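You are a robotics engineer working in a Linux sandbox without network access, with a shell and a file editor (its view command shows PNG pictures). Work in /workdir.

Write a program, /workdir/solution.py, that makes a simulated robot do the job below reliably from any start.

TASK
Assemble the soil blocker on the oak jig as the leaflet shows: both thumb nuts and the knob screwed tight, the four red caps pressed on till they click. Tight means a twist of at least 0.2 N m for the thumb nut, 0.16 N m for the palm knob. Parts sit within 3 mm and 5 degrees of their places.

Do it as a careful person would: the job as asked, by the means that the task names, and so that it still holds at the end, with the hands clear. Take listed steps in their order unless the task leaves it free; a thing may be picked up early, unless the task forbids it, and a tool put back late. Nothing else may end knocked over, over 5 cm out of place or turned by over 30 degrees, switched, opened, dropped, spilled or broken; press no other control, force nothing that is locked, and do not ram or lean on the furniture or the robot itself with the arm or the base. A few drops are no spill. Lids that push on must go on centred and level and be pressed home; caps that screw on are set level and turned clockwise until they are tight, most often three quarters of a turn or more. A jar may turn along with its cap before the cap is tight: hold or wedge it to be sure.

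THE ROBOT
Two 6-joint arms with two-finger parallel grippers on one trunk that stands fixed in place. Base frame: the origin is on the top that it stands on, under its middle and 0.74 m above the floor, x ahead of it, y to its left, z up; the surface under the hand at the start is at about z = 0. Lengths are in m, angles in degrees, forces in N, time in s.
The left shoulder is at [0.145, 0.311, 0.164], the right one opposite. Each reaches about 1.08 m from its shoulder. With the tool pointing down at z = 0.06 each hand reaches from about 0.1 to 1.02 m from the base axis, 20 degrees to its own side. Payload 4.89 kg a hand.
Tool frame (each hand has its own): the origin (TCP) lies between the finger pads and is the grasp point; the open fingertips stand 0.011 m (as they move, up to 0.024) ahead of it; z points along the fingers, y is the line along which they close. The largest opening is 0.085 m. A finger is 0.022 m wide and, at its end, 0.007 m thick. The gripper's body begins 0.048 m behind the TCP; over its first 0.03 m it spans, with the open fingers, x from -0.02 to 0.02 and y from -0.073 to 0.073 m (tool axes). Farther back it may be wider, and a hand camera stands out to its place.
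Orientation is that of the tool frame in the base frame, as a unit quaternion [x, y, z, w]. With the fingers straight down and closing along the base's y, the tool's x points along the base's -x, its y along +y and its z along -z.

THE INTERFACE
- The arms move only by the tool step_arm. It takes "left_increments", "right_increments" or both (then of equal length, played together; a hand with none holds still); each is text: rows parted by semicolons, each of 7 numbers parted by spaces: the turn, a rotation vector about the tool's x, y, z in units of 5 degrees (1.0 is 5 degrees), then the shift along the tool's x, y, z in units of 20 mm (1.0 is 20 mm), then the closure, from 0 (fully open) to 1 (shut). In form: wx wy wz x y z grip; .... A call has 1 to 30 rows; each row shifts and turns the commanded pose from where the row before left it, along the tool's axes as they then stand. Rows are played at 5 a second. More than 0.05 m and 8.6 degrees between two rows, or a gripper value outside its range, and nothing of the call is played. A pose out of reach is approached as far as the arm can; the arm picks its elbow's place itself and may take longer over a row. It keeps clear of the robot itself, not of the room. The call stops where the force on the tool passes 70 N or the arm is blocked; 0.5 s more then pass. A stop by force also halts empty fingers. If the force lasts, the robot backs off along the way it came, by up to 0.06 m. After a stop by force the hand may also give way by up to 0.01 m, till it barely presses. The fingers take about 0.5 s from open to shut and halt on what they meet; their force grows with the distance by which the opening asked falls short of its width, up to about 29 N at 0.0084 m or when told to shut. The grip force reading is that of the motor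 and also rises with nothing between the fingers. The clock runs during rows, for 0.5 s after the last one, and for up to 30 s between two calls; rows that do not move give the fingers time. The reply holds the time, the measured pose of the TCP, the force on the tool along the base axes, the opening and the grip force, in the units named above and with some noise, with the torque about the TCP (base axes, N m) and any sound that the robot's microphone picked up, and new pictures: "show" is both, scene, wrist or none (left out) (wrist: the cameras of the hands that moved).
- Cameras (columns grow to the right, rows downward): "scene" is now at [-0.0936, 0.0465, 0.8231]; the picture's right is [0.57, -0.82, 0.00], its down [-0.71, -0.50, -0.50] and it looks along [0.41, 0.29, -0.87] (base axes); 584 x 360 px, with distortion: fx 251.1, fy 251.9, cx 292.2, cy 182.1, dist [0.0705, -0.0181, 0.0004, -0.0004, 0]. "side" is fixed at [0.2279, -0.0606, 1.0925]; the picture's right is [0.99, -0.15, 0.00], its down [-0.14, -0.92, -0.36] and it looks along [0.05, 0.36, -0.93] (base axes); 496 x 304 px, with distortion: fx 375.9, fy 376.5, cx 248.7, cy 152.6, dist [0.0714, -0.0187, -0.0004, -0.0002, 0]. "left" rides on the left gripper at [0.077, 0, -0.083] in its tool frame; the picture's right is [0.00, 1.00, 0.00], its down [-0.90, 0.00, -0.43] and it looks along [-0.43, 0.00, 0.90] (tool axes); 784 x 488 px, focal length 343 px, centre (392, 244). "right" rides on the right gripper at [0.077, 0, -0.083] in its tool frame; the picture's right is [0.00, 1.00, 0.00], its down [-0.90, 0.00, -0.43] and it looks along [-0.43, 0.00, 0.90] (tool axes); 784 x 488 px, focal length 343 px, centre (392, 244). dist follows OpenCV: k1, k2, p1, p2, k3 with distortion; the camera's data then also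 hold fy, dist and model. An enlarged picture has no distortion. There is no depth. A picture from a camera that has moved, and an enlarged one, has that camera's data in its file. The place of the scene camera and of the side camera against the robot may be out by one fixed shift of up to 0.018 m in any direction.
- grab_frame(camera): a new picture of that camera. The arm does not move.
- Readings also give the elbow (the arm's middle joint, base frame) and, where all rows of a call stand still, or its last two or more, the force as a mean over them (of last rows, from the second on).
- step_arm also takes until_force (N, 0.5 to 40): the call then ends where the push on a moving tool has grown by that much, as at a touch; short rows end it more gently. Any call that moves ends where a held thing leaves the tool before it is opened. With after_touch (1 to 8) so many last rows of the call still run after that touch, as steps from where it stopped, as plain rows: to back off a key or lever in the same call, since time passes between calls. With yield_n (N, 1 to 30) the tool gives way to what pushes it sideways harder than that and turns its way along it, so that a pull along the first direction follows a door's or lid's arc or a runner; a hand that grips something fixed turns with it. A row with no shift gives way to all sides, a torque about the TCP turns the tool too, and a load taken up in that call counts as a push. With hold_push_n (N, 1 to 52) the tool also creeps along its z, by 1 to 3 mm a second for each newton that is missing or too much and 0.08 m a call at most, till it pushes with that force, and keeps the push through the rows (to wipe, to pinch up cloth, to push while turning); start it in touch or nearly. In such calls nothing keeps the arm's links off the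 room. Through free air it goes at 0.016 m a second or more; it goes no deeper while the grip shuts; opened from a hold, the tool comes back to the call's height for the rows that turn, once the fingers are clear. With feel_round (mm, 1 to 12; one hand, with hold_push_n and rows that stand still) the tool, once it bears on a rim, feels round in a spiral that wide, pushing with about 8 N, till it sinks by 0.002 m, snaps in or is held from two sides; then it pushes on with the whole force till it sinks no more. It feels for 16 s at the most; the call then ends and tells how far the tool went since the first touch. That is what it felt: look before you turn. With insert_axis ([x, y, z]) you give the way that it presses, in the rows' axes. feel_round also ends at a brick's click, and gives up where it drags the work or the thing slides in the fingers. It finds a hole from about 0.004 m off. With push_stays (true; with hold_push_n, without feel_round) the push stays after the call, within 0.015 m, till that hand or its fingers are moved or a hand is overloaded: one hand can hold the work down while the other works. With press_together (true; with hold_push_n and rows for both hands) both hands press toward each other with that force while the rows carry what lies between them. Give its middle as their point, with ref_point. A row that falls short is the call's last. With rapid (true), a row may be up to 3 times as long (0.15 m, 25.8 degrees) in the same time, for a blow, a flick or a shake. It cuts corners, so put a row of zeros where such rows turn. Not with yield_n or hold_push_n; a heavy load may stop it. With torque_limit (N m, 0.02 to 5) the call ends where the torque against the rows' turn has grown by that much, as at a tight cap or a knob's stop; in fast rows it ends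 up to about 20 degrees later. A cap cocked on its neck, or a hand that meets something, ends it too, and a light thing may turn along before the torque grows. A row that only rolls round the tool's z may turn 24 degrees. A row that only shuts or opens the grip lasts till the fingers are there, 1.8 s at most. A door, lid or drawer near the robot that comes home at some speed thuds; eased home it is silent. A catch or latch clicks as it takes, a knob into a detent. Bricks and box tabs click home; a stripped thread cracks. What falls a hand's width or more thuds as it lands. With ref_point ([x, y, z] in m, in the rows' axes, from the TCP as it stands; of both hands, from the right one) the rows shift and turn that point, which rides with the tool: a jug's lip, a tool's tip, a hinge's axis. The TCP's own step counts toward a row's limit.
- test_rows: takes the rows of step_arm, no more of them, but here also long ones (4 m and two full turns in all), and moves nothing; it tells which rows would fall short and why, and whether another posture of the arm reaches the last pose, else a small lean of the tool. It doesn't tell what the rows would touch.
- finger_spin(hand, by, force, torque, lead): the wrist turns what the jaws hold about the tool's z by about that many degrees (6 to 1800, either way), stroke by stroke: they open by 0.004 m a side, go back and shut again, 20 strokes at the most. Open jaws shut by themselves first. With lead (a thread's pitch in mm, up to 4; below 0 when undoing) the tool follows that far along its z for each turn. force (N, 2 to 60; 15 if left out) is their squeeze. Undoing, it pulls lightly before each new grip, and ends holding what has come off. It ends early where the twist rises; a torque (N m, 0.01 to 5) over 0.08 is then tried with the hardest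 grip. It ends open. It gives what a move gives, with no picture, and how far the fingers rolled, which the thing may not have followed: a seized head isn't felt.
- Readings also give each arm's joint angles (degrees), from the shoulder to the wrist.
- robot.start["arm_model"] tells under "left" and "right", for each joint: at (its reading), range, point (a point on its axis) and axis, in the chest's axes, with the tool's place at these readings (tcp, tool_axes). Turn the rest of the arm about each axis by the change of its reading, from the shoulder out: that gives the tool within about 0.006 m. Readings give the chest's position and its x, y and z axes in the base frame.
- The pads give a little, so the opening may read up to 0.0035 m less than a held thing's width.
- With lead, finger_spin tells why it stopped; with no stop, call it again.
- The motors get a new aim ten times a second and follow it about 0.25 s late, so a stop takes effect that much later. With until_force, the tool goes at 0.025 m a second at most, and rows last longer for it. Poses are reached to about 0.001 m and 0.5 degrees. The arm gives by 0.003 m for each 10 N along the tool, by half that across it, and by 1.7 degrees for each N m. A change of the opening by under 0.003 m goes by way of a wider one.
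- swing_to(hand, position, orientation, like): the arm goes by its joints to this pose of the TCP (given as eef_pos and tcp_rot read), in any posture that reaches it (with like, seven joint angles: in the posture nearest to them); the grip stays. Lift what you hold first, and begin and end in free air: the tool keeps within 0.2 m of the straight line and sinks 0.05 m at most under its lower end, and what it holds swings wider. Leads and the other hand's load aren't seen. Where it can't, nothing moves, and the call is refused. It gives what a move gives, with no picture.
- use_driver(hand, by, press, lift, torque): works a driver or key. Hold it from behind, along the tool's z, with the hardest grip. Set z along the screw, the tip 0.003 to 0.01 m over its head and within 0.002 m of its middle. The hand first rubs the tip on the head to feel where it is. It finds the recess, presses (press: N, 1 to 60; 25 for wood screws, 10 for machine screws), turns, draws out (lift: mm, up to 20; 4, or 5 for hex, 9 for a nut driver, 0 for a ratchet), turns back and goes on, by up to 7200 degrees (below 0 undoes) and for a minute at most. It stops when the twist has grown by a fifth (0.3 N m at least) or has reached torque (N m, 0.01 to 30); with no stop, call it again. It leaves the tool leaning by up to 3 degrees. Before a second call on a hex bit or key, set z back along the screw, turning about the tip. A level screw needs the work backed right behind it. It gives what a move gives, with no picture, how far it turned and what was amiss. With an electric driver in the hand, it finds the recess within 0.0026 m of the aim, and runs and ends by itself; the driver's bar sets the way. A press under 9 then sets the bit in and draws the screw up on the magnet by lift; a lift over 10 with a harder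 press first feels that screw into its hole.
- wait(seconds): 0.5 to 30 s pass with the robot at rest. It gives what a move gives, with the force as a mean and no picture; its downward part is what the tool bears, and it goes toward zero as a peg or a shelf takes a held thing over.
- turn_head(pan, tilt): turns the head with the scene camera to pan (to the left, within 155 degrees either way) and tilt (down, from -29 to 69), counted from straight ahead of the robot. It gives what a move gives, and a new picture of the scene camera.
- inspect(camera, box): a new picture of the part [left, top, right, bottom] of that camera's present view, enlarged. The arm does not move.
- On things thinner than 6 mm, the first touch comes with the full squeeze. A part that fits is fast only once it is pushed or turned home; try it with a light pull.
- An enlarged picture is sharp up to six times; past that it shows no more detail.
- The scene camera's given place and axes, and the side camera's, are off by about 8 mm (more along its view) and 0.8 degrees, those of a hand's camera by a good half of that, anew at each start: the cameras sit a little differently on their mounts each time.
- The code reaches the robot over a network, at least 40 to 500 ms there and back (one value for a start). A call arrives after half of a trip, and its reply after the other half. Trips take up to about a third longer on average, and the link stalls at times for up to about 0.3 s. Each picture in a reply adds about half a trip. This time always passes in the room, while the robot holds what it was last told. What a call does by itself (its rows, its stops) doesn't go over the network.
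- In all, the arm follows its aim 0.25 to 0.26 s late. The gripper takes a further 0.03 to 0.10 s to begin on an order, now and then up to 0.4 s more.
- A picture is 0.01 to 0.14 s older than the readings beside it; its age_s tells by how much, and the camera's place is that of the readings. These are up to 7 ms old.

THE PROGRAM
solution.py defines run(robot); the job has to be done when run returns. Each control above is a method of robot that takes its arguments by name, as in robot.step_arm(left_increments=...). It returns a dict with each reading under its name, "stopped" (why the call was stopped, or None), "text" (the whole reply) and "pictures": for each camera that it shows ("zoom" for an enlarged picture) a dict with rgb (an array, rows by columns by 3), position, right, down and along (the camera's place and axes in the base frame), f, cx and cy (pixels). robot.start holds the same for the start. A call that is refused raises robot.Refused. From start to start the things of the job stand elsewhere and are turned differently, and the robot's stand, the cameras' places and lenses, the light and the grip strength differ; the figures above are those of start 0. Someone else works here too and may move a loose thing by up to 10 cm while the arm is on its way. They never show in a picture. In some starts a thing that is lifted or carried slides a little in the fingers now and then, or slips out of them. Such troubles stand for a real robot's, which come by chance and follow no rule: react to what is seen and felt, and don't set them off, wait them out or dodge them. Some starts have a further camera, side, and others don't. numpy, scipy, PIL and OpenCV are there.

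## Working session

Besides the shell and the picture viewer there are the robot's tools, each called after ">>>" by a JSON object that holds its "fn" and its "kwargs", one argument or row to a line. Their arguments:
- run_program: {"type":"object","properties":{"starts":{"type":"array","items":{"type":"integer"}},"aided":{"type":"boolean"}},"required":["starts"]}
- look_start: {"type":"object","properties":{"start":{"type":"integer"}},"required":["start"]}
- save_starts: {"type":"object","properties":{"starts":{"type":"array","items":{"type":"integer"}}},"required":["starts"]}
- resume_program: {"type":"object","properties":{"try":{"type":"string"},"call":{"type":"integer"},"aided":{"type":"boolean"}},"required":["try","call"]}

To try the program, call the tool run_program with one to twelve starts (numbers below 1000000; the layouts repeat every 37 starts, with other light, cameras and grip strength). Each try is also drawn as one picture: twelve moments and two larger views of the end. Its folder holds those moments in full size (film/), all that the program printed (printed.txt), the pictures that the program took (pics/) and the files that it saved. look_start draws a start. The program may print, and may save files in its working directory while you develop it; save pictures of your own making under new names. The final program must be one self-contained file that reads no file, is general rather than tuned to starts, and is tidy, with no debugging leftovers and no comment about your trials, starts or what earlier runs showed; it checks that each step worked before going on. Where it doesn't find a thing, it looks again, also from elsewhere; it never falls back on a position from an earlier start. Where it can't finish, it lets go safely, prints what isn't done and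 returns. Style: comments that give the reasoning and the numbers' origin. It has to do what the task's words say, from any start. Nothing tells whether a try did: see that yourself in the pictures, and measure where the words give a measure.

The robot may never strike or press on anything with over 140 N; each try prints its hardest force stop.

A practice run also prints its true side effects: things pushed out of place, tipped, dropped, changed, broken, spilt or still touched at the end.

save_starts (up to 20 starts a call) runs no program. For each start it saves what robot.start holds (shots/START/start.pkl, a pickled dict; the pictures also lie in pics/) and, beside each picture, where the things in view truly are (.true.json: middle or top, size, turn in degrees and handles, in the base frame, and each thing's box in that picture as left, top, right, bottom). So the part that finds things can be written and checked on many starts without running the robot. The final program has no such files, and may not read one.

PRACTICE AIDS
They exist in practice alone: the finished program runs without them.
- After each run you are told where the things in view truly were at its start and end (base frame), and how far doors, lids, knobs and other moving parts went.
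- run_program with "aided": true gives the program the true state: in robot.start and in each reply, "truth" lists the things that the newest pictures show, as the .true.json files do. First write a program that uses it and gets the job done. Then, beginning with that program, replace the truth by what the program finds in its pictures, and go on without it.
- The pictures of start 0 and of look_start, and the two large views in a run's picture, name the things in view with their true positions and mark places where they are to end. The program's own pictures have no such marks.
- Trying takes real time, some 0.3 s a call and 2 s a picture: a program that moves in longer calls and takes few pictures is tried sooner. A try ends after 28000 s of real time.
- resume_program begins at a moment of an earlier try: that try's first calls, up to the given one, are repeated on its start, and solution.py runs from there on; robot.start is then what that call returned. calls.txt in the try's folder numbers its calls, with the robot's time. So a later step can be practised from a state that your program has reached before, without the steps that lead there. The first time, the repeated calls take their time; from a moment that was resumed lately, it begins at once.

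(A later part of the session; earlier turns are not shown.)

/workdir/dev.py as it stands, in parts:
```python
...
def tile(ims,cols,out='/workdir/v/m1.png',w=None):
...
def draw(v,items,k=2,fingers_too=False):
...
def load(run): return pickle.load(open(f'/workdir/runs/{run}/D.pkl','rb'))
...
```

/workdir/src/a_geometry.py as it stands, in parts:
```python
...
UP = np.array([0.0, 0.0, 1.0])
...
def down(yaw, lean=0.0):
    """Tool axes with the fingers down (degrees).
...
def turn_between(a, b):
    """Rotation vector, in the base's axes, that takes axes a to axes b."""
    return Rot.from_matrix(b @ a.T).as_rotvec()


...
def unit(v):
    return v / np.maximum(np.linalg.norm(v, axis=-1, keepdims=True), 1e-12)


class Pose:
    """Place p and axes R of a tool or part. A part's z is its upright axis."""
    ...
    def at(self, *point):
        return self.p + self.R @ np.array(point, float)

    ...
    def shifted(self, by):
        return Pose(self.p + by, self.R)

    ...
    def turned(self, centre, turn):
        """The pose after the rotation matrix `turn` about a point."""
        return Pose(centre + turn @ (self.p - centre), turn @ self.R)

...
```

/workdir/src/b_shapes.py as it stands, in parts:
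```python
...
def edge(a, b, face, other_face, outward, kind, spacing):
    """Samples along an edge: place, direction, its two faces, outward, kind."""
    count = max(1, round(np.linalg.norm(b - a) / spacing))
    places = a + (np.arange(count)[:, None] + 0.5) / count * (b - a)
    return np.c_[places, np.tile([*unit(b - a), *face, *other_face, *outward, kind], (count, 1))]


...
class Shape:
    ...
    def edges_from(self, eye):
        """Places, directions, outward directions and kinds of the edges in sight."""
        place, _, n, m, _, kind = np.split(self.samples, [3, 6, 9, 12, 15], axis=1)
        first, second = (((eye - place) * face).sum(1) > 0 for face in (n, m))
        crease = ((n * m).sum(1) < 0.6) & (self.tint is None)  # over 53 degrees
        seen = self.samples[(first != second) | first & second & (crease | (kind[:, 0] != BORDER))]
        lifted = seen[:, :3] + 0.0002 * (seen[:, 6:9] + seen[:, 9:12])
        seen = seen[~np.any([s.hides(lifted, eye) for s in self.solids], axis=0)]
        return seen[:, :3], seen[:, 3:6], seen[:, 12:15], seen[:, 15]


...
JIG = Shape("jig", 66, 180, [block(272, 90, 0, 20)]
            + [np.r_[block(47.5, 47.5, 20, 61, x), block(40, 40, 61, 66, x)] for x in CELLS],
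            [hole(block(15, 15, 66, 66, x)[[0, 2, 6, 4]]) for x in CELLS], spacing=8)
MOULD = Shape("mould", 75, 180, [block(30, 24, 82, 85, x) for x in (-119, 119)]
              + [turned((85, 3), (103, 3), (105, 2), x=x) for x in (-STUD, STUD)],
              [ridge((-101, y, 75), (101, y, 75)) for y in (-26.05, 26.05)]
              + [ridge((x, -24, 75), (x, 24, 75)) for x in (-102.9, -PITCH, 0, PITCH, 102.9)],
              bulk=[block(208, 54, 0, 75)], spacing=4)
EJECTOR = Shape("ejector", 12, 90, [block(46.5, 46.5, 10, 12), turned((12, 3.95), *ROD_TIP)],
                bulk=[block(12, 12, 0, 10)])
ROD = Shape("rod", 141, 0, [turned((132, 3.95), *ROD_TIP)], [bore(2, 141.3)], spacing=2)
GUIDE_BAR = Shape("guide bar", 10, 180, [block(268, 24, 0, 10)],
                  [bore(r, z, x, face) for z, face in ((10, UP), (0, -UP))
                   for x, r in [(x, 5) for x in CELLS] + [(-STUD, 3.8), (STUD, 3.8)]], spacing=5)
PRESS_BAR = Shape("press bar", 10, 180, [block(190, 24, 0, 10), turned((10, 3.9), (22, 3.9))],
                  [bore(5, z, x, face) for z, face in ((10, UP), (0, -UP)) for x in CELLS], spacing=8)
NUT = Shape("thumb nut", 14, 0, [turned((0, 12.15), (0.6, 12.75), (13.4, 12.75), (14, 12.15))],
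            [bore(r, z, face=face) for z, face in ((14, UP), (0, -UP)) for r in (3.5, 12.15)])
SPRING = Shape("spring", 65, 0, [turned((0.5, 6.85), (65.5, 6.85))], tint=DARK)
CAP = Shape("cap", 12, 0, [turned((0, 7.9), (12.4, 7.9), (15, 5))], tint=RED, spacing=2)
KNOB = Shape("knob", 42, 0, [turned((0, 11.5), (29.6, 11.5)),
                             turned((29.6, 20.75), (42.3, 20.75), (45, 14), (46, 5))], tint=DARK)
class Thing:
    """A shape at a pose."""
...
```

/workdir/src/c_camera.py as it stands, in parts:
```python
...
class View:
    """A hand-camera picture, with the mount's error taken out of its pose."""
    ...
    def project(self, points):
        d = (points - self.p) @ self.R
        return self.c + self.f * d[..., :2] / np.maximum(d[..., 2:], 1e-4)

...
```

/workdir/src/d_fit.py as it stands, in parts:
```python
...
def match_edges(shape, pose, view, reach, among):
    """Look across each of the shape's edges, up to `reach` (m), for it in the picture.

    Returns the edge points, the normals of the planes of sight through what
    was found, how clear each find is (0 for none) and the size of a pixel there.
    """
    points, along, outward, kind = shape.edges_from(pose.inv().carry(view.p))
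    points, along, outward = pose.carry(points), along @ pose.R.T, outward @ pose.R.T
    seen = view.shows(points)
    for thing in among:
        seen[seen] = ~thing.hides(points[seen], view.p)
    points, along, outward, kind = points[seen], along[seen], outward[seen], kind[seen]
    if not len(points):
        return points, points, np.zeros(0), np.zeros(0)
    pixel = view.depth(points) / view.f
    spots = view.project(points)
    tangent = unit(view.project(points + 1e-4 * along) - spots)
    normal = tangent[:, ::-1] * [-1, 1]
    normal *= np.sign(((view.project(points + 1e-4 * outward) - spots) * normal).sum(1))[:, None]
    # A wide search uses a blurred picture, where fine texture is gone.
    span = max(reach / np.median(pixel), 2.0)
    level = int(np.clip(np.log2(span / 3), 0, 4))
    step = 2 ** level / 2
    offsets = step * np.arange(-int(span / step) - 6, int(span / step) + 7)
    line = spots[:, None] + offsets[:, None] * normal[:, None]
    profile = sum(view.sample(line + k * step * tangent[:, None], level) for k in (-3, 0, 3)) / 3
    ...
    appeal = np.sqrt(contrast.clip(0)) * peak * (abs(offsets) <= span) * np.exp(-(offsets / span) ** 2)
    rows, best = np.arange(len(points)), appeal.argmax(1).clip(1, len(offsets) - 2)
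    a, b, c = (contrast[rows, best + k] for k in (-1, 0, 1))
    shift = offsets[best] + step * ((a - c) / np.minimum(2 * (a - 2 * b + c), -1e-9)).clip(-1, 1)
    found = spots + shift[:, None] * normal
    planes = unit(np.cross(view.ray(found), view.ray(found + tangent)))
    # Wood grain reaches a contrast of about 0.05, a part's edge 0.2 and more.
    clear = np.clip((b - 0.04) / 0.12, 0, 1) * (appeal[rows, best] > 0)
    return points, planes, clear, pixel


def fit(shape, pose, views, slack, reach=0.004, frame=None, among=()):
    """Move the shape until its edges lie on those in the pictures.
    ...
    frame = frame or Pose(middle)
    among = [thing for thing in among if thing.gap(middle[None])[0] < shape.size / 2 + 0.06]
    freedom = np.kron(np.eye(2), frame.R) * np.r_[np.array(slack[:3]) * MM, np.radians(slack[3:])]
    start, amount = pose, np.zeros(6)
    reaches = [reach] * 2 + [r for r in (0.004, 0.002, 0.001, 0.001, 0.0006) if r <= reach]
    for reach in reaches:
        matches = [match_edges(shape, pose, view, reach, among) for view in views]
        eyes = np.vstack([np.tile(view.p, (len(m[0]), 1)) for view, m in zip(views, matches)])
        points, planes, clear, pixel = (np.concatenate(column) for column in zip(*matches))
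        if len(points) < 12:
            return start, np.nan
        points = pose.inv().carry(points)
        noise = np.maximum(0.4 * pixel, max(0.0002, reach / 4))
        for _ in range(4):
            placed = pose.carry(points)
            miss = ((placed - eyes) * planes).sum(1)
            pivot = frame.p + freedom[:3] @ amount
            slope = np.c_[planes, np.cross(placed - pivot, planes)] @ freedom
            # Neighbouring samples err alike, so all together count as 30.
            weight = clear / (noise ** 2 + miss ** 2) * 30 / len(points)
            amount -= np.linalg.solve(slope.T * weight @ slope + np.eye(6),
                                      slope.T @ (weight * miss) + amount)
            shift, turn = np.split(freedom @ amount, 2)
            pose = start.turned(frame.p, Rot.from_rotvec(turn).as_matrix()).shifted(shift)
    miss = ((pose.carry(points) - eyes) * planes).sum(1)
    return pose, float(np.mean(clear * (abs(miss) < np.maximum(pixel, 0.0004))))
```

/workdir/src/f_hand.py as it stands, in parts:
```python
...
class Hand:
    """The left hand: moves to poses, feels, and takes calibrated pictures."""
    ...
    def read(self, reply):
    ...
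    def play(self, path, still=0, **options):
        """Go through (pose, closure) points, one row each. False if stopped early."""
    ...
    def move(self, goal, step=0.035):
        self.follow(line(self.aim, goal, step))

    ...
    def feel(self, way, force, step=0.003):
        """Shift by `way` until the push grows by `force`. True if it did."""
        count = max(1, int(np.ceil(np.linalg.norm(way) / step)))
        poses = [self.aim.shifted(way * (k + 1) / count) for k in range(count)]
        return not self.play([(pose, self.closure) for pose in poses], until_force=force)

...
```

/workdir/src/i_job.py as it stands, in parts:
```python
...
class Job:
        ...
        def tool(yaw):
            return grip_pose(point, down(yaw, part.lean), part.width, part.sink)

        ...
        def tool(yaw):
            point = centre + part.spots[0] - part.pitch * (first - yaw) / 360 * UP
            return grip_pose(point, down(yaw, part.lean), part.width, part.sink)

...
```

```bash
cd /workdir; cat trace.py mk.sh dev.py; ls runs/031_start0 runs/031_start0/film
```

```text
# ======== development tracing (never part of the final program)
import pickle, time, sys
np.set_printoptions(suppress=True, precision=1, linewidth=200)
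_LOG = open('log.txt', 'w'); _S = {'t': 0, 'n': 0, 'views': [], 'truth': [], 'calls': 0}
def _log(*a):
    print(f"[{_S['t']:6.0f} c{_S['calls']}]", *a, file=_LOG, flush=True)
def _fmt(p): return f'{p.p*1000} y{np.degrees(p.yaw):.1f} t{p.tilt:.1f}'
_TN = {'mould': 'four-cell mould', 'cap': 'push cap', 'knob': 'palm knob', 'rod': 'ejector'}
def _true(shape, pose):
    c = pose.at(*shape.middle); T = [t for t in _S['truth'] if t['name'] == _TN.get(shape.name, shape.name)]
    if not T: return ''
    t = min(T, key=lambda t: np.linalg.norm(np.array(t['centre']) - c))
    return f"true {np.array(t['centre'])*1000} foot {t['foot_top_z'][0]*1000:.0f} y{t['yaw']} t{t['tilt']}"
class _Robot:
    def __init__(s, r): s._r = r; s.start = r.start; s.Refused = r.Refused
    def __getattr__(s, name):
        f = getattr(s._r, name)
        def call(**k):
            _S['calls'] += 1
            r = f(**k); _S['t'] = r.get('time', _S['t'])
            if r.get('truth'): _S['truth'] = r['truth']
            extra = [l for l in r['text'].split('\n') if not l.startswith(('time', 'left', 'right', 'chest', 'head'))]
            if name == 'step_arm' and extra: _log('   step:', np.array(r['left_eef_pos'])*1000, r['left_contact_force'], r['left_width'], ' '.join(extra)[:100])
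            if name == 'test_rows' and 'every row is in reach' not in r['text']: _log('   test:', r['text'][:150].replace('\n', ' '))
            return r
        return call
_view_init = View.__init__
def _vi(s, picture, opening, mount):
    _view_init(s, picture, opening, mount); s.n = _S['n']; _S['n'] += 1
    d = {k: v for k, v in picture.items() if k != 'rgb'}; d['png'] = cv2.imencode('.png', s.rgb)[1]; d['opening'] = opening; d['mount'] = mount; d['t'] = _S['t']
    pickle.dump(d, _VF); _VF.flush()
_VF = open('views.pkl', 'wb'); _FF = open('fits.pkl', 'wb')
View.__init__ = _vi
_fit = fit
def fit(shape, pose, views, slack, reach=0.004, frame=None, among=()):
    p, q = _fit(shape, pose, views, slack, reach, frame, among)
    who = sys._getframe(1).f_code.co_name
    pickle.dump(dict(who=who, shape=shape.name, start=(pose.p, pose.R), end=(p.p, p.R), q=q, views=[v.n for v in views], slack=slack, frame=frame and (frame.p, frame.R), among=[(t.shape.name, t.pose.p, t.pose.R) for t in among], true=_true(shape, p)), _FF); _FF.flush()
    if who not in ('<listcomp>', 'spot', 'take_stock') and not (who == 'refit' and (sys._getframe(1).f_locals['slide'] or sys._getframe(1).f_locals['swing'])):
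        _log(f'  fit {who} {shape.name} v{views[-1].n} q{q:.2f} {_fmt(p)} d{(p.at(*shape.middle)-pose.at(*shape.middle))*1000}', _true(shape, p))
    return p, q
def _wrap(cls, name, after=None):
    f = getattr(cls, name)
    def g(s, *a, **k):
        tag = ' '.join(x.shape.name if hasattr(x, 'shape') and hasattr(x.shape, 'name') else str(x) for x in a if isinstance(x, (Part, int)))
        _log(name, tag); t = time.process_time()
        try: r = f(s, *a, **k)
        except Exception as e:
            _log(' !', name, repr(e)); raise
        if after: _log('  ->', after(s, r, *a))
        return r
    setattr(cls, name, g)
def _stock(s, r, *a): return f'bench {s.bench*1000:.1f} jig {_fmt(s.jig.pose)} ' + ' '.join(f'{p.shape.name}:{len(s.loose[p])}' for p in PARTS)
_wrap(Job, 'step'); _wrap(Job, 'take_stock', _stock); _wrap(Job, 'search', lambda s, r, p: [_fmt(t.pose) for t in s.loose[p]]); _wrap(Job, 'set_down'); _wrap(Job, 'press_home')
_wrap(Job, 'pick', lambda s, r, p, t, g: f'tool {angles(g.tool.R)} lean {g.lean} w {s.hand.width}')
_wrap(Job, 'insert', lambda s, r, p, g, seat: f'tool {angles(s.hand.pose.R)} off {((s.hand.pose @ s.hand.load.pose).p - seat.p - p.thread*UP)*1000} click {s.hand.clicked}')
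_wrap(Job, 'strokes', lambda s, r, *a: r); _wrap(Job, 'tighten', lambda s, r, p, t: _fmt(t.pose) + ' ' + _true(p.shape, t.pose))
_play = Hand.play
def _pl(s, path, still=0, **o):
    r = _play(s, path, still, **o)
    if sys._getframe(1).f_code.co_name == 'settle':
        L = sys._getframe(1).f_locals; _S.setdefault('settle', []).append(f"{L['miss'][0]*1000:.1f},{L['miss'][1]*1000:.1f},{np.degrees(L['twist'][2]):.2f}")
    elif _S.get('settle'): _log('   settle', ' '.join(_S.pop('settle')))
    if 'torque_limit' in o:
        L = sys._getframe(1).f_locals; tw = s.moment[2] + np.cross(s.pose.p - L['centre'], s.force)[2]
        if tw > 0.09 or len(L['peaks']) % 10 == 0: _log(f"   stroke {len(L['peaks'])} twist {tw:.2f} f {s.force} w {s.width} c {L['centre']*1000}", _true(L['part'].shape, L['thing'].pose))
    return r
Hand.play = _pl
_run = run
def run(robot):
    _run(_Robot(robot)); _log('end', 'cpu', time.process_time())
#!/bin/bash
cat /workdir/src/*.py "$@" > /workdir/solution.py
import glob,pickle,json,time,os,sys
for _f in sorted(glob.glob('/workdir/src/*.py')):
    exec(compile(open(_f).read(),_f,'exec'))
np.set_printoptions(suppress=True,precision=2,linewidth=170)
def truth(s):
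    T={}
    for f in glob.glob(f'/workdir/shots/{s}/pics/*.true.json'):
        for t in json.load(open(f))['things']: T[(t['name'],tuple(t['centre']))]=t
    return list(T.values())
def tile(ims,cols,out='/workdir/v/m1.png',w=None):
    ims=[np.clip(i,0,255).astype(np.uint8) for i in ims]
    ims=[np.dstack([i]*3) if i.ndim==2 else i for i in ims]
    if w: ims=[cv2.resize(i,(w,i.shape[0]*w//i.shape[1]),interpolation=cv2.INTER_AREA) for i in ims]
    H=max(i.shape[0] for i in ims);W=max(i.shape[1] for i in ims)
    M=np.zeros((-(-len(ims)//cols)*H,cols*W,3),np.uint8)
    for k,i in enumerate(ims):
        r,c=divmod(k,cols);M[r*H:r*H+i.shape[0],c*W:c*W+i.shape[1]]=i
    cv2.imwrite(out,M[...,::-1])
M0=np.r_[np.radians([0.435,-0.09,-0.28]),np.array([3.75,-0.67,3.27])/1000]
def draw(v,items,k=2,fingers_too=False):
    im=cv2.resize(v.rgb,None,fx=k,fy=k,interpolation=cv2.INTER_CUBIC)
    def dots(P,col):
        for q in v.project(P):
            if abs(q).max()<5000: cv2.circle(im,tuple(np.round(((q+.5)*k-.5)*8).astype(int)),12*k,col,-1,cv2.LINE_AA,3)
    for shape,pose in items:
        P=pose.carry(shape.edges_from(pose.inv().carry(v.p))[0]); dots(P[v.shows(P)],(0,255,255))
    if fingers_too:
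        for f in v.fingers:
            q=v.project(v.tool.carry(f.hull.points)); q=q[abs(q).max(1)<1e4]
            if len(q)>2: cv2.polylines(im,[cv2.convexHull((q*k).astype(np.int32))],True,(255,0,255),k)
    return im
def fmt(p): return f'{p.p*1000} yaw {np.degrees(p.yaw):.1f} tilt {p.tilt:.1f}'
def load(run): return pickle.load(open(f'/workdir/runs/{run}/D.pkl','rb'))
def survey(s):
    D=load(f'009_start{s}'); m=pickle.load(open(f'/workdir/runs/009_start{s}/mount.pkl','rb'))
    m=m[0] if isinstance(m,tuple) else m
    return [View(p,0.085,m) for p in D]
def crop(v,P,r,items=(),size=200):
    c=v.project(P); k=size/(2*r*v.f/v.depth(P))
    M=np.array([[k,0,size/2-k*c[0]],[0,k,size/2-k*c[1]]])
    im=cv2.warpAffine(v.rgb,M,(size,size),flags=cv2.INTER_CUBIC)
    for shape,pose in items:
        Q=pose.carry(shape.edges_from(pose.inv().carry(v.p))[0]); Q=Q[v.shows(Q)]
        for q in v.project(Q)@M[:,:2].T+M[:,2]:
            if abs(q).max()<4000: cv2.circle(im,tuple(np.round(q*8).astype(int)),7,(0,255,255),-1,cv2.LINE_AA,3)
    return im
runs/031_start0:
calls.txt
film
film.png
fits.pkl
log.txt
pics
printed.txt
solution.py
views.pkl

runs/031_start0/film:
00_0s.png
01_25s.png
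02_73s.png
03_89s.png
04_113s.png
05_137s.png
06_168s.png
07_204s.png
08_242s.png
09_286s.png
10_336s.png
11_381s.png
```

```bash
cd /workdir; cat >> dev.py <<'E'
def stream(path):
    out=[]
    with open(path,'rb') as f:
        while True:
            try: out.append(pickle.load(f))
            except (EOFError,pickle.UnpicklingError): return out
SHAPES={s.name:s for s in (JIG,MOULD,EJECTOR,ROD,GUIDE_BAR,PRESS_BAR,NUT,SPRING,CAP,KNOB)}
class Run:
    def __init__(s,name):
        d=glob.glob(f'/workdir/runs/{name}*')[0]; s.dir=d
        s.raw=stream(d+'/views.pkl'); s.fits=stream(d+'/fits.pkl'); s.mount=s.raw[-1]['mount']; s.c={}
    def view(s,n):
        if n not in s.c:
            p=dict(s.raw[n]); p['rgb']=cv2.imdecode(p['png'],1); s.c[n]=View(p,p['opening'],s.mount)
        return s.c[n]
    def fits_of(s,n): return [f for f in s.fits if f['views'][-1]==n]
    def show(s,ns,cols=2,w=None,k=1):
        ims=[]
        for n in ns:
            F=s.fits_of(n); f=max(F,key=lambda f:np.nan_to_num(f['q'])) if F else None
            im=draw(s.view(n),[(SHAPES[f['shape']],Pose(*f['end']))] if f else [],k=k)
            cv2.putText(im,f"v{n} {f['who'] if f else ''} {f['q'] if f else 0:.2f}",(5,20),0,0.6,(255,255,0),2); ims.append(im)
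        tile(ims,cols,w=w)
E
python -c "
from dev import *
R=Run('031'); R.show([15,25,26,31],2)"; sed -n 95,108p runs/031_start0/calls.txt | cut -c1-200
```

```text
95 202.4 s step_arm
96 203.4 s step_arm
97 206.2 s step_arm
98 207.3 s step_arm
99 208.7 s step_arm
100 210.6 s step_arm
101 210.9 s inspect
102 212.8 s test_rows
103 216.6 s step_arm
104 216.9 s inspect
105 218.7 s test_rows
106 221.0 s step_arm
107 221.2 s inspect
108 221.7 s test_rows
```

View /workdir/v/m1.png

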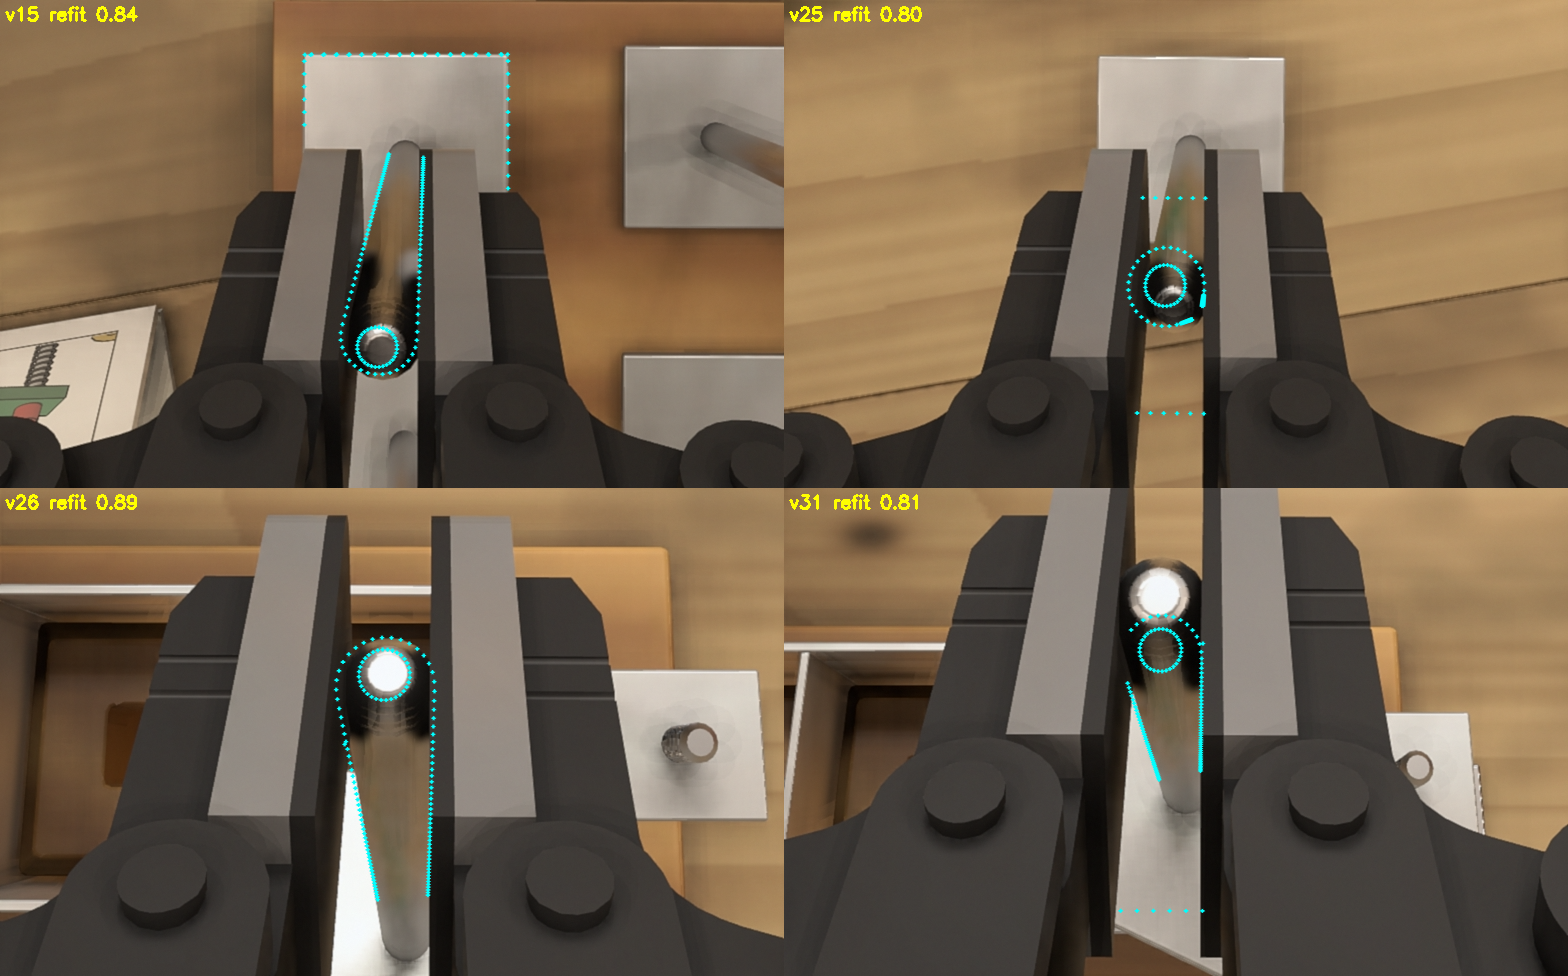

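```bash
cd /workdir; cat > e20.py <<'E'

def run(robot):
    np.set_printoptions(suppress=True, precision=1, linewidth=200)
    hand = Hand(robot)
    robot.step_arm(right_increments=";".join(["0 0 0 0.5 -2 0 0"] * 7))
    out=open('log.txt','w')
    def P(*a): print(*a,file=out,flush=True)
    def err(goal):
        return f"{(hand.pose.p-goal.p)[0]*1000:.1f},{(hand.pose.p-goal.p)[1]*1000:.1f},{(hand.pose.p-goal.p)[2]*1000:.1f}|"+','.join(f'{v:.2f}' for v in np.degrees(turn_between(goal.R,hand.pose.R)))
    for goal in (Pose([0.27,0.50,0.26],down(0,25)),Pose([0.27,0.45,0.26],down(-80,0))):
        hand.move(goal); P('arrive',err(goal))
        L=[]
        for k in range(3):
            hand.play([(hand.aim,0)],still=2); L.append(err(goal))
        P('still',*L)
        for name,off in (('vert',Pose([0,0,0.01])),('diag',Pose([0.004,0.004,0.01],Rot.from_rotvec([0.015,0.015,0.015]).as_matrix()))):
            L=[]
            for k in range(4):
                hand.play([(Pose(goal.p+off.p,off.R@goal.R),0)]*2+[(goal,0)],still=1); L.append(err(goal))
            P(name,*L)
            L=[]; aim=goal
            for k in range(5):
                aim=Pose(aim.p+goal.p-hand.pose.p,aim.R)
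                hand.play([(Pose(aim.p+off.p,off.R@aim.R),0)]*2+[(aim,0)],still=1); L.append(err(goal))
            P(name,'corrected',*L)
        L=[]; g=goal
        for k in range(10):
            g=g.shifted(-0.003*UP); hand.feel(-0.003*UP,4); L.append(err(g))
        P('descent',*L)
        hand.move(goal)
        for way in ([0.0003,0,0],[0,0.0003,0]):
            L=[]
            for k in list(range(1,9))+list(range(7,-1,-1)):
                hand.play([(goal.shifted(np.array(way)*k),0)]); L.append(f"{(hand.pose.p-goal.p)[0]*1000:.1f},{(hand.pose.p-goal.p)[1]*1000:.1f}")
            P('creep',way,*L)
E
./mk.sh e20.py
```

```text
(no output)
```

>>> {"fn": "run_program", "kwargs": {
  "starts": [0],
  "aided": true
}}

```text
start 0: the program ran to its end; ended at 156 s after 131 calls; force stops 0; side effects: none; picture: runs/032_start0/film.png
truly, at the start (base frame, m): four-cell mould middle [0.494, 0.533, 0.053], turned -89.0 degrees; guide bar middle [0.354, 0.464, 0.019], turned -85.0 degrees; press bar middle [0.414, 0.468, 0.025], turned -85.0 degrees; ejector middle [0.529, 0.319, 0.077], turned -100.0 degrees; spring middle [0.328, 0.198, 0.041], turned 81.0 degrees; ejector middle [0.608, 0.305, 0.077], turned -100.0 degrees; spring middle [0.318, 0.135, 0.041], turned 81.0 degrees; ejector middle [0.515, 0.24, 0.077], turned -100.0 degrees; spring middle [0.384, 0.189, 0.041], turned 81.0 degrees; ejector middle [0.594, 0.226, 0.077], turned -100.0 degrees; spring middle [0.374, 0.126, 0.041], turned 81.0 degrees; push cap middle [0.215, 0.216, 0.016], turned 81.0 degrees; push cap middle [0.205, 0.152, 0.016], turned 81.0 degrees; push cap middle [0.271, 0.207, 0.016], turned 81.0 degrees; push cap middle [0.261, 0.143, 0.016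], turned 81.0 degrees; thumb nut middle [0.159, 0.224, 0.015], turned 81.0 degrees
truly, at the end (base frame, m): four-cell mould middle [0.494, 0.533, 0.053], turned -89.0 degrees; guide bar middle [0.354, 0.464, 0.019], turned -85.0 degrees; press bar middle [0.414, 0.468, 0.025], turned -85.0 degrees; ejector middle [0.529, 0.319, 0.077], turned -100.0 degrees; spring middle [0.328, 0.198, 0.041], turned 81.0 degrees; ejector middle [0.608, 0.305, 0.077], turned -100.0 degrees; spring middle [0.318, 0.135, 0.041], turned 81.0 degrees; ejector middle [0.515, 0.24, 0.077], turned -100.0 degrees; spring middle [0.384, 0.189, 0.041], turned 81.0 degrees; ejector middle [0.594, 0.226, 0.077], turned -100.0 degrees; spring middle [0.374, 0.126, 0.041], turned 81.0 degrees; push cap middle [0.215, 0.216, 0.016], turned 81.0 degrees; push cap middle [0.205, 0.152, 0.016], turned 81.0 degrees; push cap middle [0.271, 0.207, 0.016], turned 81.0 degrees; push cap middle [0.261, 0.143, 0.016], turned 81.0 degrees; thumb nut middle [0.159, 0.224, 0.015], turned 81.0 degrees
```

```bash
cd /workdir; cat runs/032_start0/log.txt
```

```text
arrive -0.2,-0.5,-0.4|-0.11,0.07,0.02
still 0.0,-0.5,-0.4|-0.22,0.07,0.05 0.0,-0.5,-0.4|-0.22,0.07,0.05 0.0,-0.5,-0.4|-0.22,0.07,0.05
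vert 0.1,0.9,0.5|-0.22,0.07,0.05 0.3,0.7,-0.3|-0.22,0.07,0.05 -0.3,0.5,-0.5|-0.22,0.07,0.05 -0.3,0.1,0.3|-0.22,0.07,0.05
vert corrected 0.7,-0.1,-1.3|-0.22,0.07,0.05 0.2,1.3,0.7|-0.22,0.07,0.05 -0.8,-0.7,1.1|-0.22,0.07,0.05 0.3,-0.3,-0.3|-0.22,0.07,0.05 0.3,-0.4,-0.7|-0.22,0.07,0.05
diag -0.4,-0.6,0.5|0.05,-0.04,0.22 0.6,-0.2,0.3|0.05,-0.18,0.22 0.4,0.7,-0.1|0.05,-0.18,0.22 -0.3,-0.1,-0.1|0.00,0.07,0.00
diag corrected 0.7,-0.3,0.5|-0.16,-0.04,-0.20 -0.4,0.7,-0.1|0.16,-0.04,0.20 -1.3,0.3,-0.4|0.19,-0.04,0.31 0.8,-0.2,-0.2|0.20,0.07,-0.16 -0.2,1.1,-0.5|0.11,0.07,-0.02
descent 0.6,0.2,0.1|0.11,0.07,-0.02 0.5,0.2,0.2|0.11,0.07,-0.02 1.0,-0.3,0.3|0.11,0.07,-0.02 1.0,-0.3,0.6|0.11,0.07,-0.02 1.0,-0.1,0.3|0.11,0.07,-0.02 0.6,-0.3,-0.1|0.11,0.07,-0.02 0.7,-0.4,-0.2|0.11,0.07,-0.02 0.6,-0.3,-0.2|0.11,-0.04,-0.02 0.9,-0.2,0.4|0.11,0.07,-0.02 0.8,-0.3,0.2|0.11,0.07,-0.02
creep [0.0003, 0, 0] 1.0,1.0 0.7,1.0 1.6,0.2 1.6,0.2 1.6,0.2 1.6,0.2 1.6,0.2 1.6,0.2 1.6,0.2 1.6,0.2 1.6,0.2 0.2,0.6 0.6,0.6 -0.2,-0.4 -0.1,-0.3 -0.1,-0.3
creep [0, 0.0003, 0] -0.1,-0.3 -0.1,-0.3 -0.8,0.6 -0.4,1.0 -0.4,1.1 0.0,2.7 0.0,2.6 0.0,2.7 0.0,2.6 -0.3,1.1 -0.3,1.2 -0.3,1.2 -0.3,1.2 -0.3,1.2 -0.3,1.2 -0.9,0.5
arrive 0.2,0.2,-0.1|0.25,-0.06,0.14
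still 0.2,0.3,-0.1|0.25,-0.06,0.14 0.2,0.3,-0.1|0.25,-0.06,0.14 0.2,0.3,-0.1|0.25,-0.06,0.14
vert 0.5,-0.2,-0.6|0.25,-0.06,0.14 -0.2,-0.5,0.4|0.25,-0.06,0.14 0.8,0.0,0.0|0.16,0.01,0.14 0.0,-0.5,-0.7|0.25,-0.06,0.14
vert corrected -0.2,0.3,0.6|0.25,-0.06,0.14 -0.2,0.4,1.4|0.25,-0.06,0.14 0.8,0.0,-0.8|0.25,-0.06,0.14 -0.2,-0.5,-0.1|0.25,-0.06,0.14 -0.5,0.4,0.0|0.25,-0.06,0.14
diag 1.0,-0.5,0.4|0.16,0.01,0.14 0.5,-0.6,-0.3|0.25,-0.06,0.14 0.5,0.1,-0.3|0.16,0.01,0.14 -0.1,-0.6,-0.2|0.25,-0.06,0.23
diag corrected 0.6,0.5,-0.1|0.25,-0.06,0.23 0.1,-0.1,1.2|0.25,-0.06,0.23 0.2,-0.7,-0.3|0.25,-0.06,0.23 -1.2,0.6,0.2|0.09,-0.07,0.30 1.0,1.1,-0.1|0.25,-0.06,0.30
descent 1.2,1.1,0.1|0.16,0.01,0.30 0.6,0.8,-0.2|0.16,0.01,0.30 0.5,1.0,-0.3|0.16,0.01,0.30 0.7,0.7,-0.5|0.16,0.01,0.30 0.6,0.7,-0.7|0.16,0.01,0.30 0.5,0.8,-0.1|0.16,0.01,0.30 0.0,0.5,-0.2|0.16,0.01,0.30 0.1,0.4,-0.8|0.16,0.01,0.30 0.3,0.4,-0.1|0.16,0.01,0.30 0.2,0.5,-0.6|0.16,0.01,0.30
creep [0.0003, 0, 0] 0.2,0.6 0.8,-0.4 0.8,-0.3 0.7,0.5 0.7,0.6 0.7,0.5 1.4,-0.5 2.2,0.2 2.2,0.2 2.2,0.2 2.2,0.2 1.4,-0.6 1.4,-0.6 0.6,-1.0 -0.1,-0.2 -0.1,-0.2
creep [0, 0.0003, 0] -0.1,-0.2 -0.1,-0.2 -0.6,0.7 -0.6,0.7 0.1,1.1 0.1,1.1 0.1,1.1 -0.3,2.1 -0.3,2.1 -0.3,2.1 -0.5,1.1 -0.5,1.1 0.2,0.1 -0.1,0.5 0.5,-0.4 0.5,-0.4
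```

```bash
cd /workdir; python - <<'E'
import re
def sub(f,a,b,n=1):
    s=open(f).read(); assert s.count(a)>=1,(f,a); 
    assert n==0 or s.count(a)==n,(f,a,s.count(a)); open(f,'w').write(s.replace(a,b))
# samples carry their own length
sub('src/b_shapes.py','"""Samples along an edge: place, direction, its two faces, outward, kind."""','"""Samples along an edge: place, extent, its two faces, outward, kind."""')
sub('src/b_shapes.py','np.tile([*unit(b - a), *face,','np.tile([*(b - a) / count, *face,')
sub('src/b_shapes.py','"""Places, directions, outward directions and kinds of the edges in sight."""','"""Places, extents, outward directions and kinds of the edges in sight."""')
sub('src/d_fit.py','''was found, how clear each find is (0 for none) and the size of a pixel there.''','''was found, how clear each find is (0 for none), the size of a pixel there
    and how long a piece of edge each point stands for, as it is seen.''')
sub('src/d_fit.py','return points, points, np.zeros(0), np.zeros(0)','return points, points, kind, kind, kind')
sub('src/d_fit.py','''    tangent = unit(view.project(points + 1e-4 * along) - spots)
''','''    tangent = view.project(points + along / 2) - view.project(points - along / 2)
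    length, tangent = np.linalg.norm(tangent, axis=1) * pixel, unit(tangent)
''')
sub('src/d_fit.py','return points, planes, clear, pixel','return points, planes, clear, pixel, length')
sub('src/d_fit.py','points, planes, clear, pixel = (np.concatenate(column) for column in zip(*matches))','points, planes, clear, pixel, length = (np.concatenate(column) for column in zip(*matches))')
sub('src/d_fit.py','weight = clear / (noise ** 2 + miss ** 2) * 30 / len(points)','weight = clear / (noise ** 2 + miss ** 2) * 30 * length / length.sum()')
sub('src/d_fit.py','return pose, float(np.mean(clear * (abs(miss) < np.maximum(pixel, 0.0004))))','return pose, np.average(clear * (abs(miss) < np.maximum(pixel, 0.0004)), weights=length)')
E
cat > t20.py <<'E'
from dev import *
for name in ('030','031'):
    R=Run(name)
    for f in R.fits:
        if f['who'] in('refit',) : continue
        if name=='031' and f['views'][-1]<12: continue
        V=[R.view(n) for n in f['views']]
        p,q=fit(SHAPES[f['shape']],Pose(*f['start']),V,f['slack'],frame=f['frame'] and Pose(*f['frame']),among=[Thing(SHAPES[a],Pose(b,c)) for a,b,c in f['among']])
        if max(q,f['q'])>0.45: print(name,f['who'][:6],f['shape'],f"{f['q']:.2f}->{q:.2f}",(p.p-f['end'][0])*1000,end=' | ')
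E
time python t20.py | fold -w 4000; cat t10.py | head -30
```

```text
030 spot jig 0.76->0.73 [-0.    0.03 -0.01] | 030 spot jig 0.56->0.55 [ 0.03 -0.02  0.07] | 030 spot jig 0.64->0.62 [ 0.07 -0.04  0.14] | 030 spot jig 0.51->0.49 [ 0.12 -0.05  0.19] | 030 spot mould 0.88->0.91 [ 0.    0.01 -0.02] | 030 spot mould 0.48->0.54 [-0.01  0.03  0.01] | 030 spot mould 0.47->0.53 [-0.01 -0.    0.01] | 030 spot ejector 0.91->0.93 [ 0.01  0.   -0.21] | 030 spot ejector 0.93->0.92 [ 0.   -0.05  0.01] | 030 spot ejector 0.88->0.88 [ 0.01 -0.08 -0.07] | 030 spot ejector 0.86->0.89 [ 0.   -0.03 -0.09] | 030 spot ejector 0.36->0.48 [-0.    0.01 -0.07] | 030 spot guide bar 0.89->0.88 [-0.   -0.12  0.02] | 030 spot guide bar 0.68->0.72 [-0.02  0.1  -0.02] | 030 spot guide bar 0.62->0.66 [ 0.   -0.04 -0.03] | 030 spot guide bar 0.65->0.65 [ 0.01  0.01 -0.05] | 030 spot guide bar 0.51->0.54 [ 0.   -0.1  -0.02] | 030 spot guide bar 0.55->0.59 [-0.06  0.28 -0.07] | 030 spot guide bar 0.62->0.64 [-0.    0.04 -0.06] | 030 spot guide bar 0.57->0.57 [ 0.01 -0.01 -0.07] | 030 spot thumb nut 0.77->0.78 [-0.04  0.01 -0.02] | 030 spot thumb nut 0.74->0.75 [-0.05  0.01 -0.06] | 030 spot thumb nut 0.66->0.70 [-0.01 -0.03 -0.02] | 030 spot thumb nut 0.49->0.51 [ 0.02 -0.14 -0.1 ] | 030 spot spring 0.83->0.85 [ 0.09 -0.05  0.01] | 030 spot spring 0.81->0.84 [0.07 0.01 0.03] | 030 spot spring 0.80->0.82 [0.06 0.02 0.05] | 030 spot spring 0.82->0.84 [ 0.06 -0.01  0.02] | 030 spot press bar 0.89->0.91 [ 0.02 -0.    0.04] | 030 spot press bar 0.56->0.62 [ 0.01  0.01 -0.1 ] | 030 spot press bar 0.59->0.64 [ 0.01  0.02 -0.06] | 030 spot cap 0.91->0.94 [-0.03 -0.02 -0.03] | 030 spot cap 0.99->0.94 [-0.03 -0.12  0.09] | 030 spot cap 0.94->0.92 [-0.06 -0.02  0.01] | 030 spot cap 1.00->0.89 [-0.03 -0.03 -0.41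] | 030 spot knob 0.87->0.88 [ 0.03  0.04 -0.14] | 030 close_ mould 0.88->0.93 [-0.03  0.23 -0.27] | 030 measur mould 0.81->0.84 [-0.01 -0.04 -0.17] | 030 measur mould 0.83->0.85 [-0.02 -0.05 -0.18] | 030 close_ ejector 0.92->0.97 [-0.    0.05  0.17] | 031 measur mould 0.83->0.83 [-0.02 -0.07 -0.18] | 031 measur mould 0.82->0.80 [-0.02  0.   -0.28] | 031 close_ ejector 0.92->0.96 [-0.    0.04  0.14] | 031 measur mould 0.82->0.80 [-0.02 -0.01 -0.25] | 031 take_s ejector 0.90->0.90 [-0.07  0.16  0.23] | 031 take_s ejector 0.87->0.87 [-0.    0.    0.01] | 031 take_s ejector 0.90->0.89 [-0.01 -0.01 -0.  ] | 031 take_s guide bar 0.94->0.94 [0.01 0.   0.08] | 031 take_s thumb nut 0.62->0.62 [-0.06 -0.06 -0.11] | 031 take_s spring 0.97->0.93 [-0.07 -0.3  -0.2 ] | 031 take_s spring 0.84->0.78 [-0.06 -0.48 -0.37] | 031 take_s press bar 0.84->0.83 [ 0.   -0.03  0.06] | 031 spot ejector 0.95->0.95 [ 0.02  0.01 -0.63] | 031 examin ejector 0.90->0.91 [-0.03 -0.01 -0.54] | 031 close_ ejector 0.94->0.97 [-0.01  0.01  0.19] | from dev import *
BENCH=[(0.03,0.68),(-0.12,0.70)]
for s in map(int,sys.argv[1:]):
    D=load(f'009_start{s}'); m=pickle.load(open(f'runs/009_start{s}/mount.pkl','rb'))
    m=m[0] if isinstance(m,tuple) else m
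    V=[View(p,0.085,m) for p in D]; print('start',s)
    for shape,z,n in [(JIG,0,1),(MOULD,0,1),(EJECTOR,0.006,4),(GUIDE_BAR,0.014,1),(PRESS_BAR,0.014,1),(NUT,0.008,2),(SPRING,0.008,4),(CAP,0.008,4),(KNOB,0,1)]:
        t=time.time(); c=scan(shape,Pose([0,0,z]),V,BENCH,n+3); t1=time.time()
        f=[fit(shape,p,V,(4,4,3,0,0,4)) for sc,p in c]
        print(f'{shape.name:10s}{t1-t:.1f} {time.time()-t1:.1f}s',' '.join(f'{sc:.2f}/{q:.2f}'+('|' if i==n-1 else '') for i,((sc,_),(p,q)) in enumerate(zip(c,f))),fmt(f[0][0]))
real	0m28.717s
user	0m28.331s
sys	0m0.326s
```

```bash
cd /workdir; cat > t21.py <<'E'
from dev import *
R=Run('031')
for n in (15,25,26):
    f=R.fits_of(n)[0]; v=R.view(n); p0=Pose(*f['start']); spot=(0,0,0.123)
    print('view',n,f['true'])
    for swing in (0,8,-8,16,-16):
        L=[]
        for slide in (-0.005,0,0.005,0.01,0.015,0.02,0.025):
            pose=p0.turned(p0.at(*spot),Rot.from_rotvec(np.radians(swing)*v.tool.R[:,1]).as_matrix()).shifted(-slide*UP)
            p,q=fit(EJECTOR,pose,[v],(2,0.3,3,0.5,3,4),frame=Pose(pose.at(*spot),pose.R))
            L.append(f'{q:.2f}({(p0.p[2]-p.p[2])*1000:.0f},{p.tilt:.0f})')
        print(swing,*L)
E
python t21.py
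```

```text
view 15 true [516. 240. 108.] foot 37 y-100.0 t0
0 0.91(-0,0) 0.91(0,0) 0.89(1,0) 0.88(2,1) 0.79(12,1) 0.73(18,0) 0.68(25,0)
8 0.48(-2,11) 0.62(-0,8) 0.61(1,8) 0.51(2,8) 0.42(9,9) 0.33(17,10) 0.32(21,10)
-8 0.77(-6,10) 0.64(-3,10) 0.61(-0,10) 0.45(8,9) 0.48(17,11) 0.50(19,11) 0.31(23,6)
16 0.46(-4,14) 0.48(-2,13) 0.48(-1,14) 0.44(4,13) 0.33(9,17) 0.32(13,16) 0.31(18,17)
-16 0.37(-10,18) 0.43(-6,18) 0.54(2,13) 0.44(6,13) 0.36(10,16) 0.40(15,17) 0.36(20,17)
view 25 true [493. 533.  82.] foot 11 y-100.0 t0
0 0.70(-3,1) 0.73(2,1) 0.75(7,1) 0.79(13,1) 0.95(20,0) 0.95(20,0) 0.88(20,1)
8 0.41(-6,9) 0.42(-1,9) 0.48(6,8) 0.49(10,7) 0.50(17,10) 0.56(19,8) 0.50(19,11)
-8 0.61(-6,9) 0.67(0,10) 0.48(6,8) 0.47(9,8) 0.40(14,9) 0.55(20,10) 0.43(21,8)
16 0.36(-7,13) 0.32(-5,17) 0.31(2,14) 0.44(9,11) 0.32(13,18) 0.41(17,13) 0.40(19,13)
-16 0.39(-11,17) 0.45(-6,16) 0.40(-3,16) 0.31(3,17) 0.34(8,16) 0.33(16,15) 0.31(21,15)
view 26 true [277. 547. 160.] foot 85 y-102.0 t15
0 0.48(-6,0) 0.56(-2,2) 0.54(3,2) 0.45(9,2) 0.51(16,2) 0.53(21,2) 0.54(23,2)
8 0.31(-7,7) 0.36(1,6) 0.36(4,8) 0.34(7,8) 0.30(14,8) 0.32(19,9) 0.35(23,9)
-8 0.69(-5,10) 0.74(-0,11) 0.75(4,11) 0.81(11,12) 0.88(15,13) 0.92(18,14) 0.96(19,14)
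16 0.50(-11,20) 0.50(-8,20) 0.46(-2,18) 0.46(2,18) 0.46(11,16) 0.49(15,17) 0.47(20,18)
-16 0.55(-12,18) 0.74(-1,11) 0.76(4,11) 0.93(14,14) 0.96(16,14) 0.96(18,14) 0.96(19,14)
```

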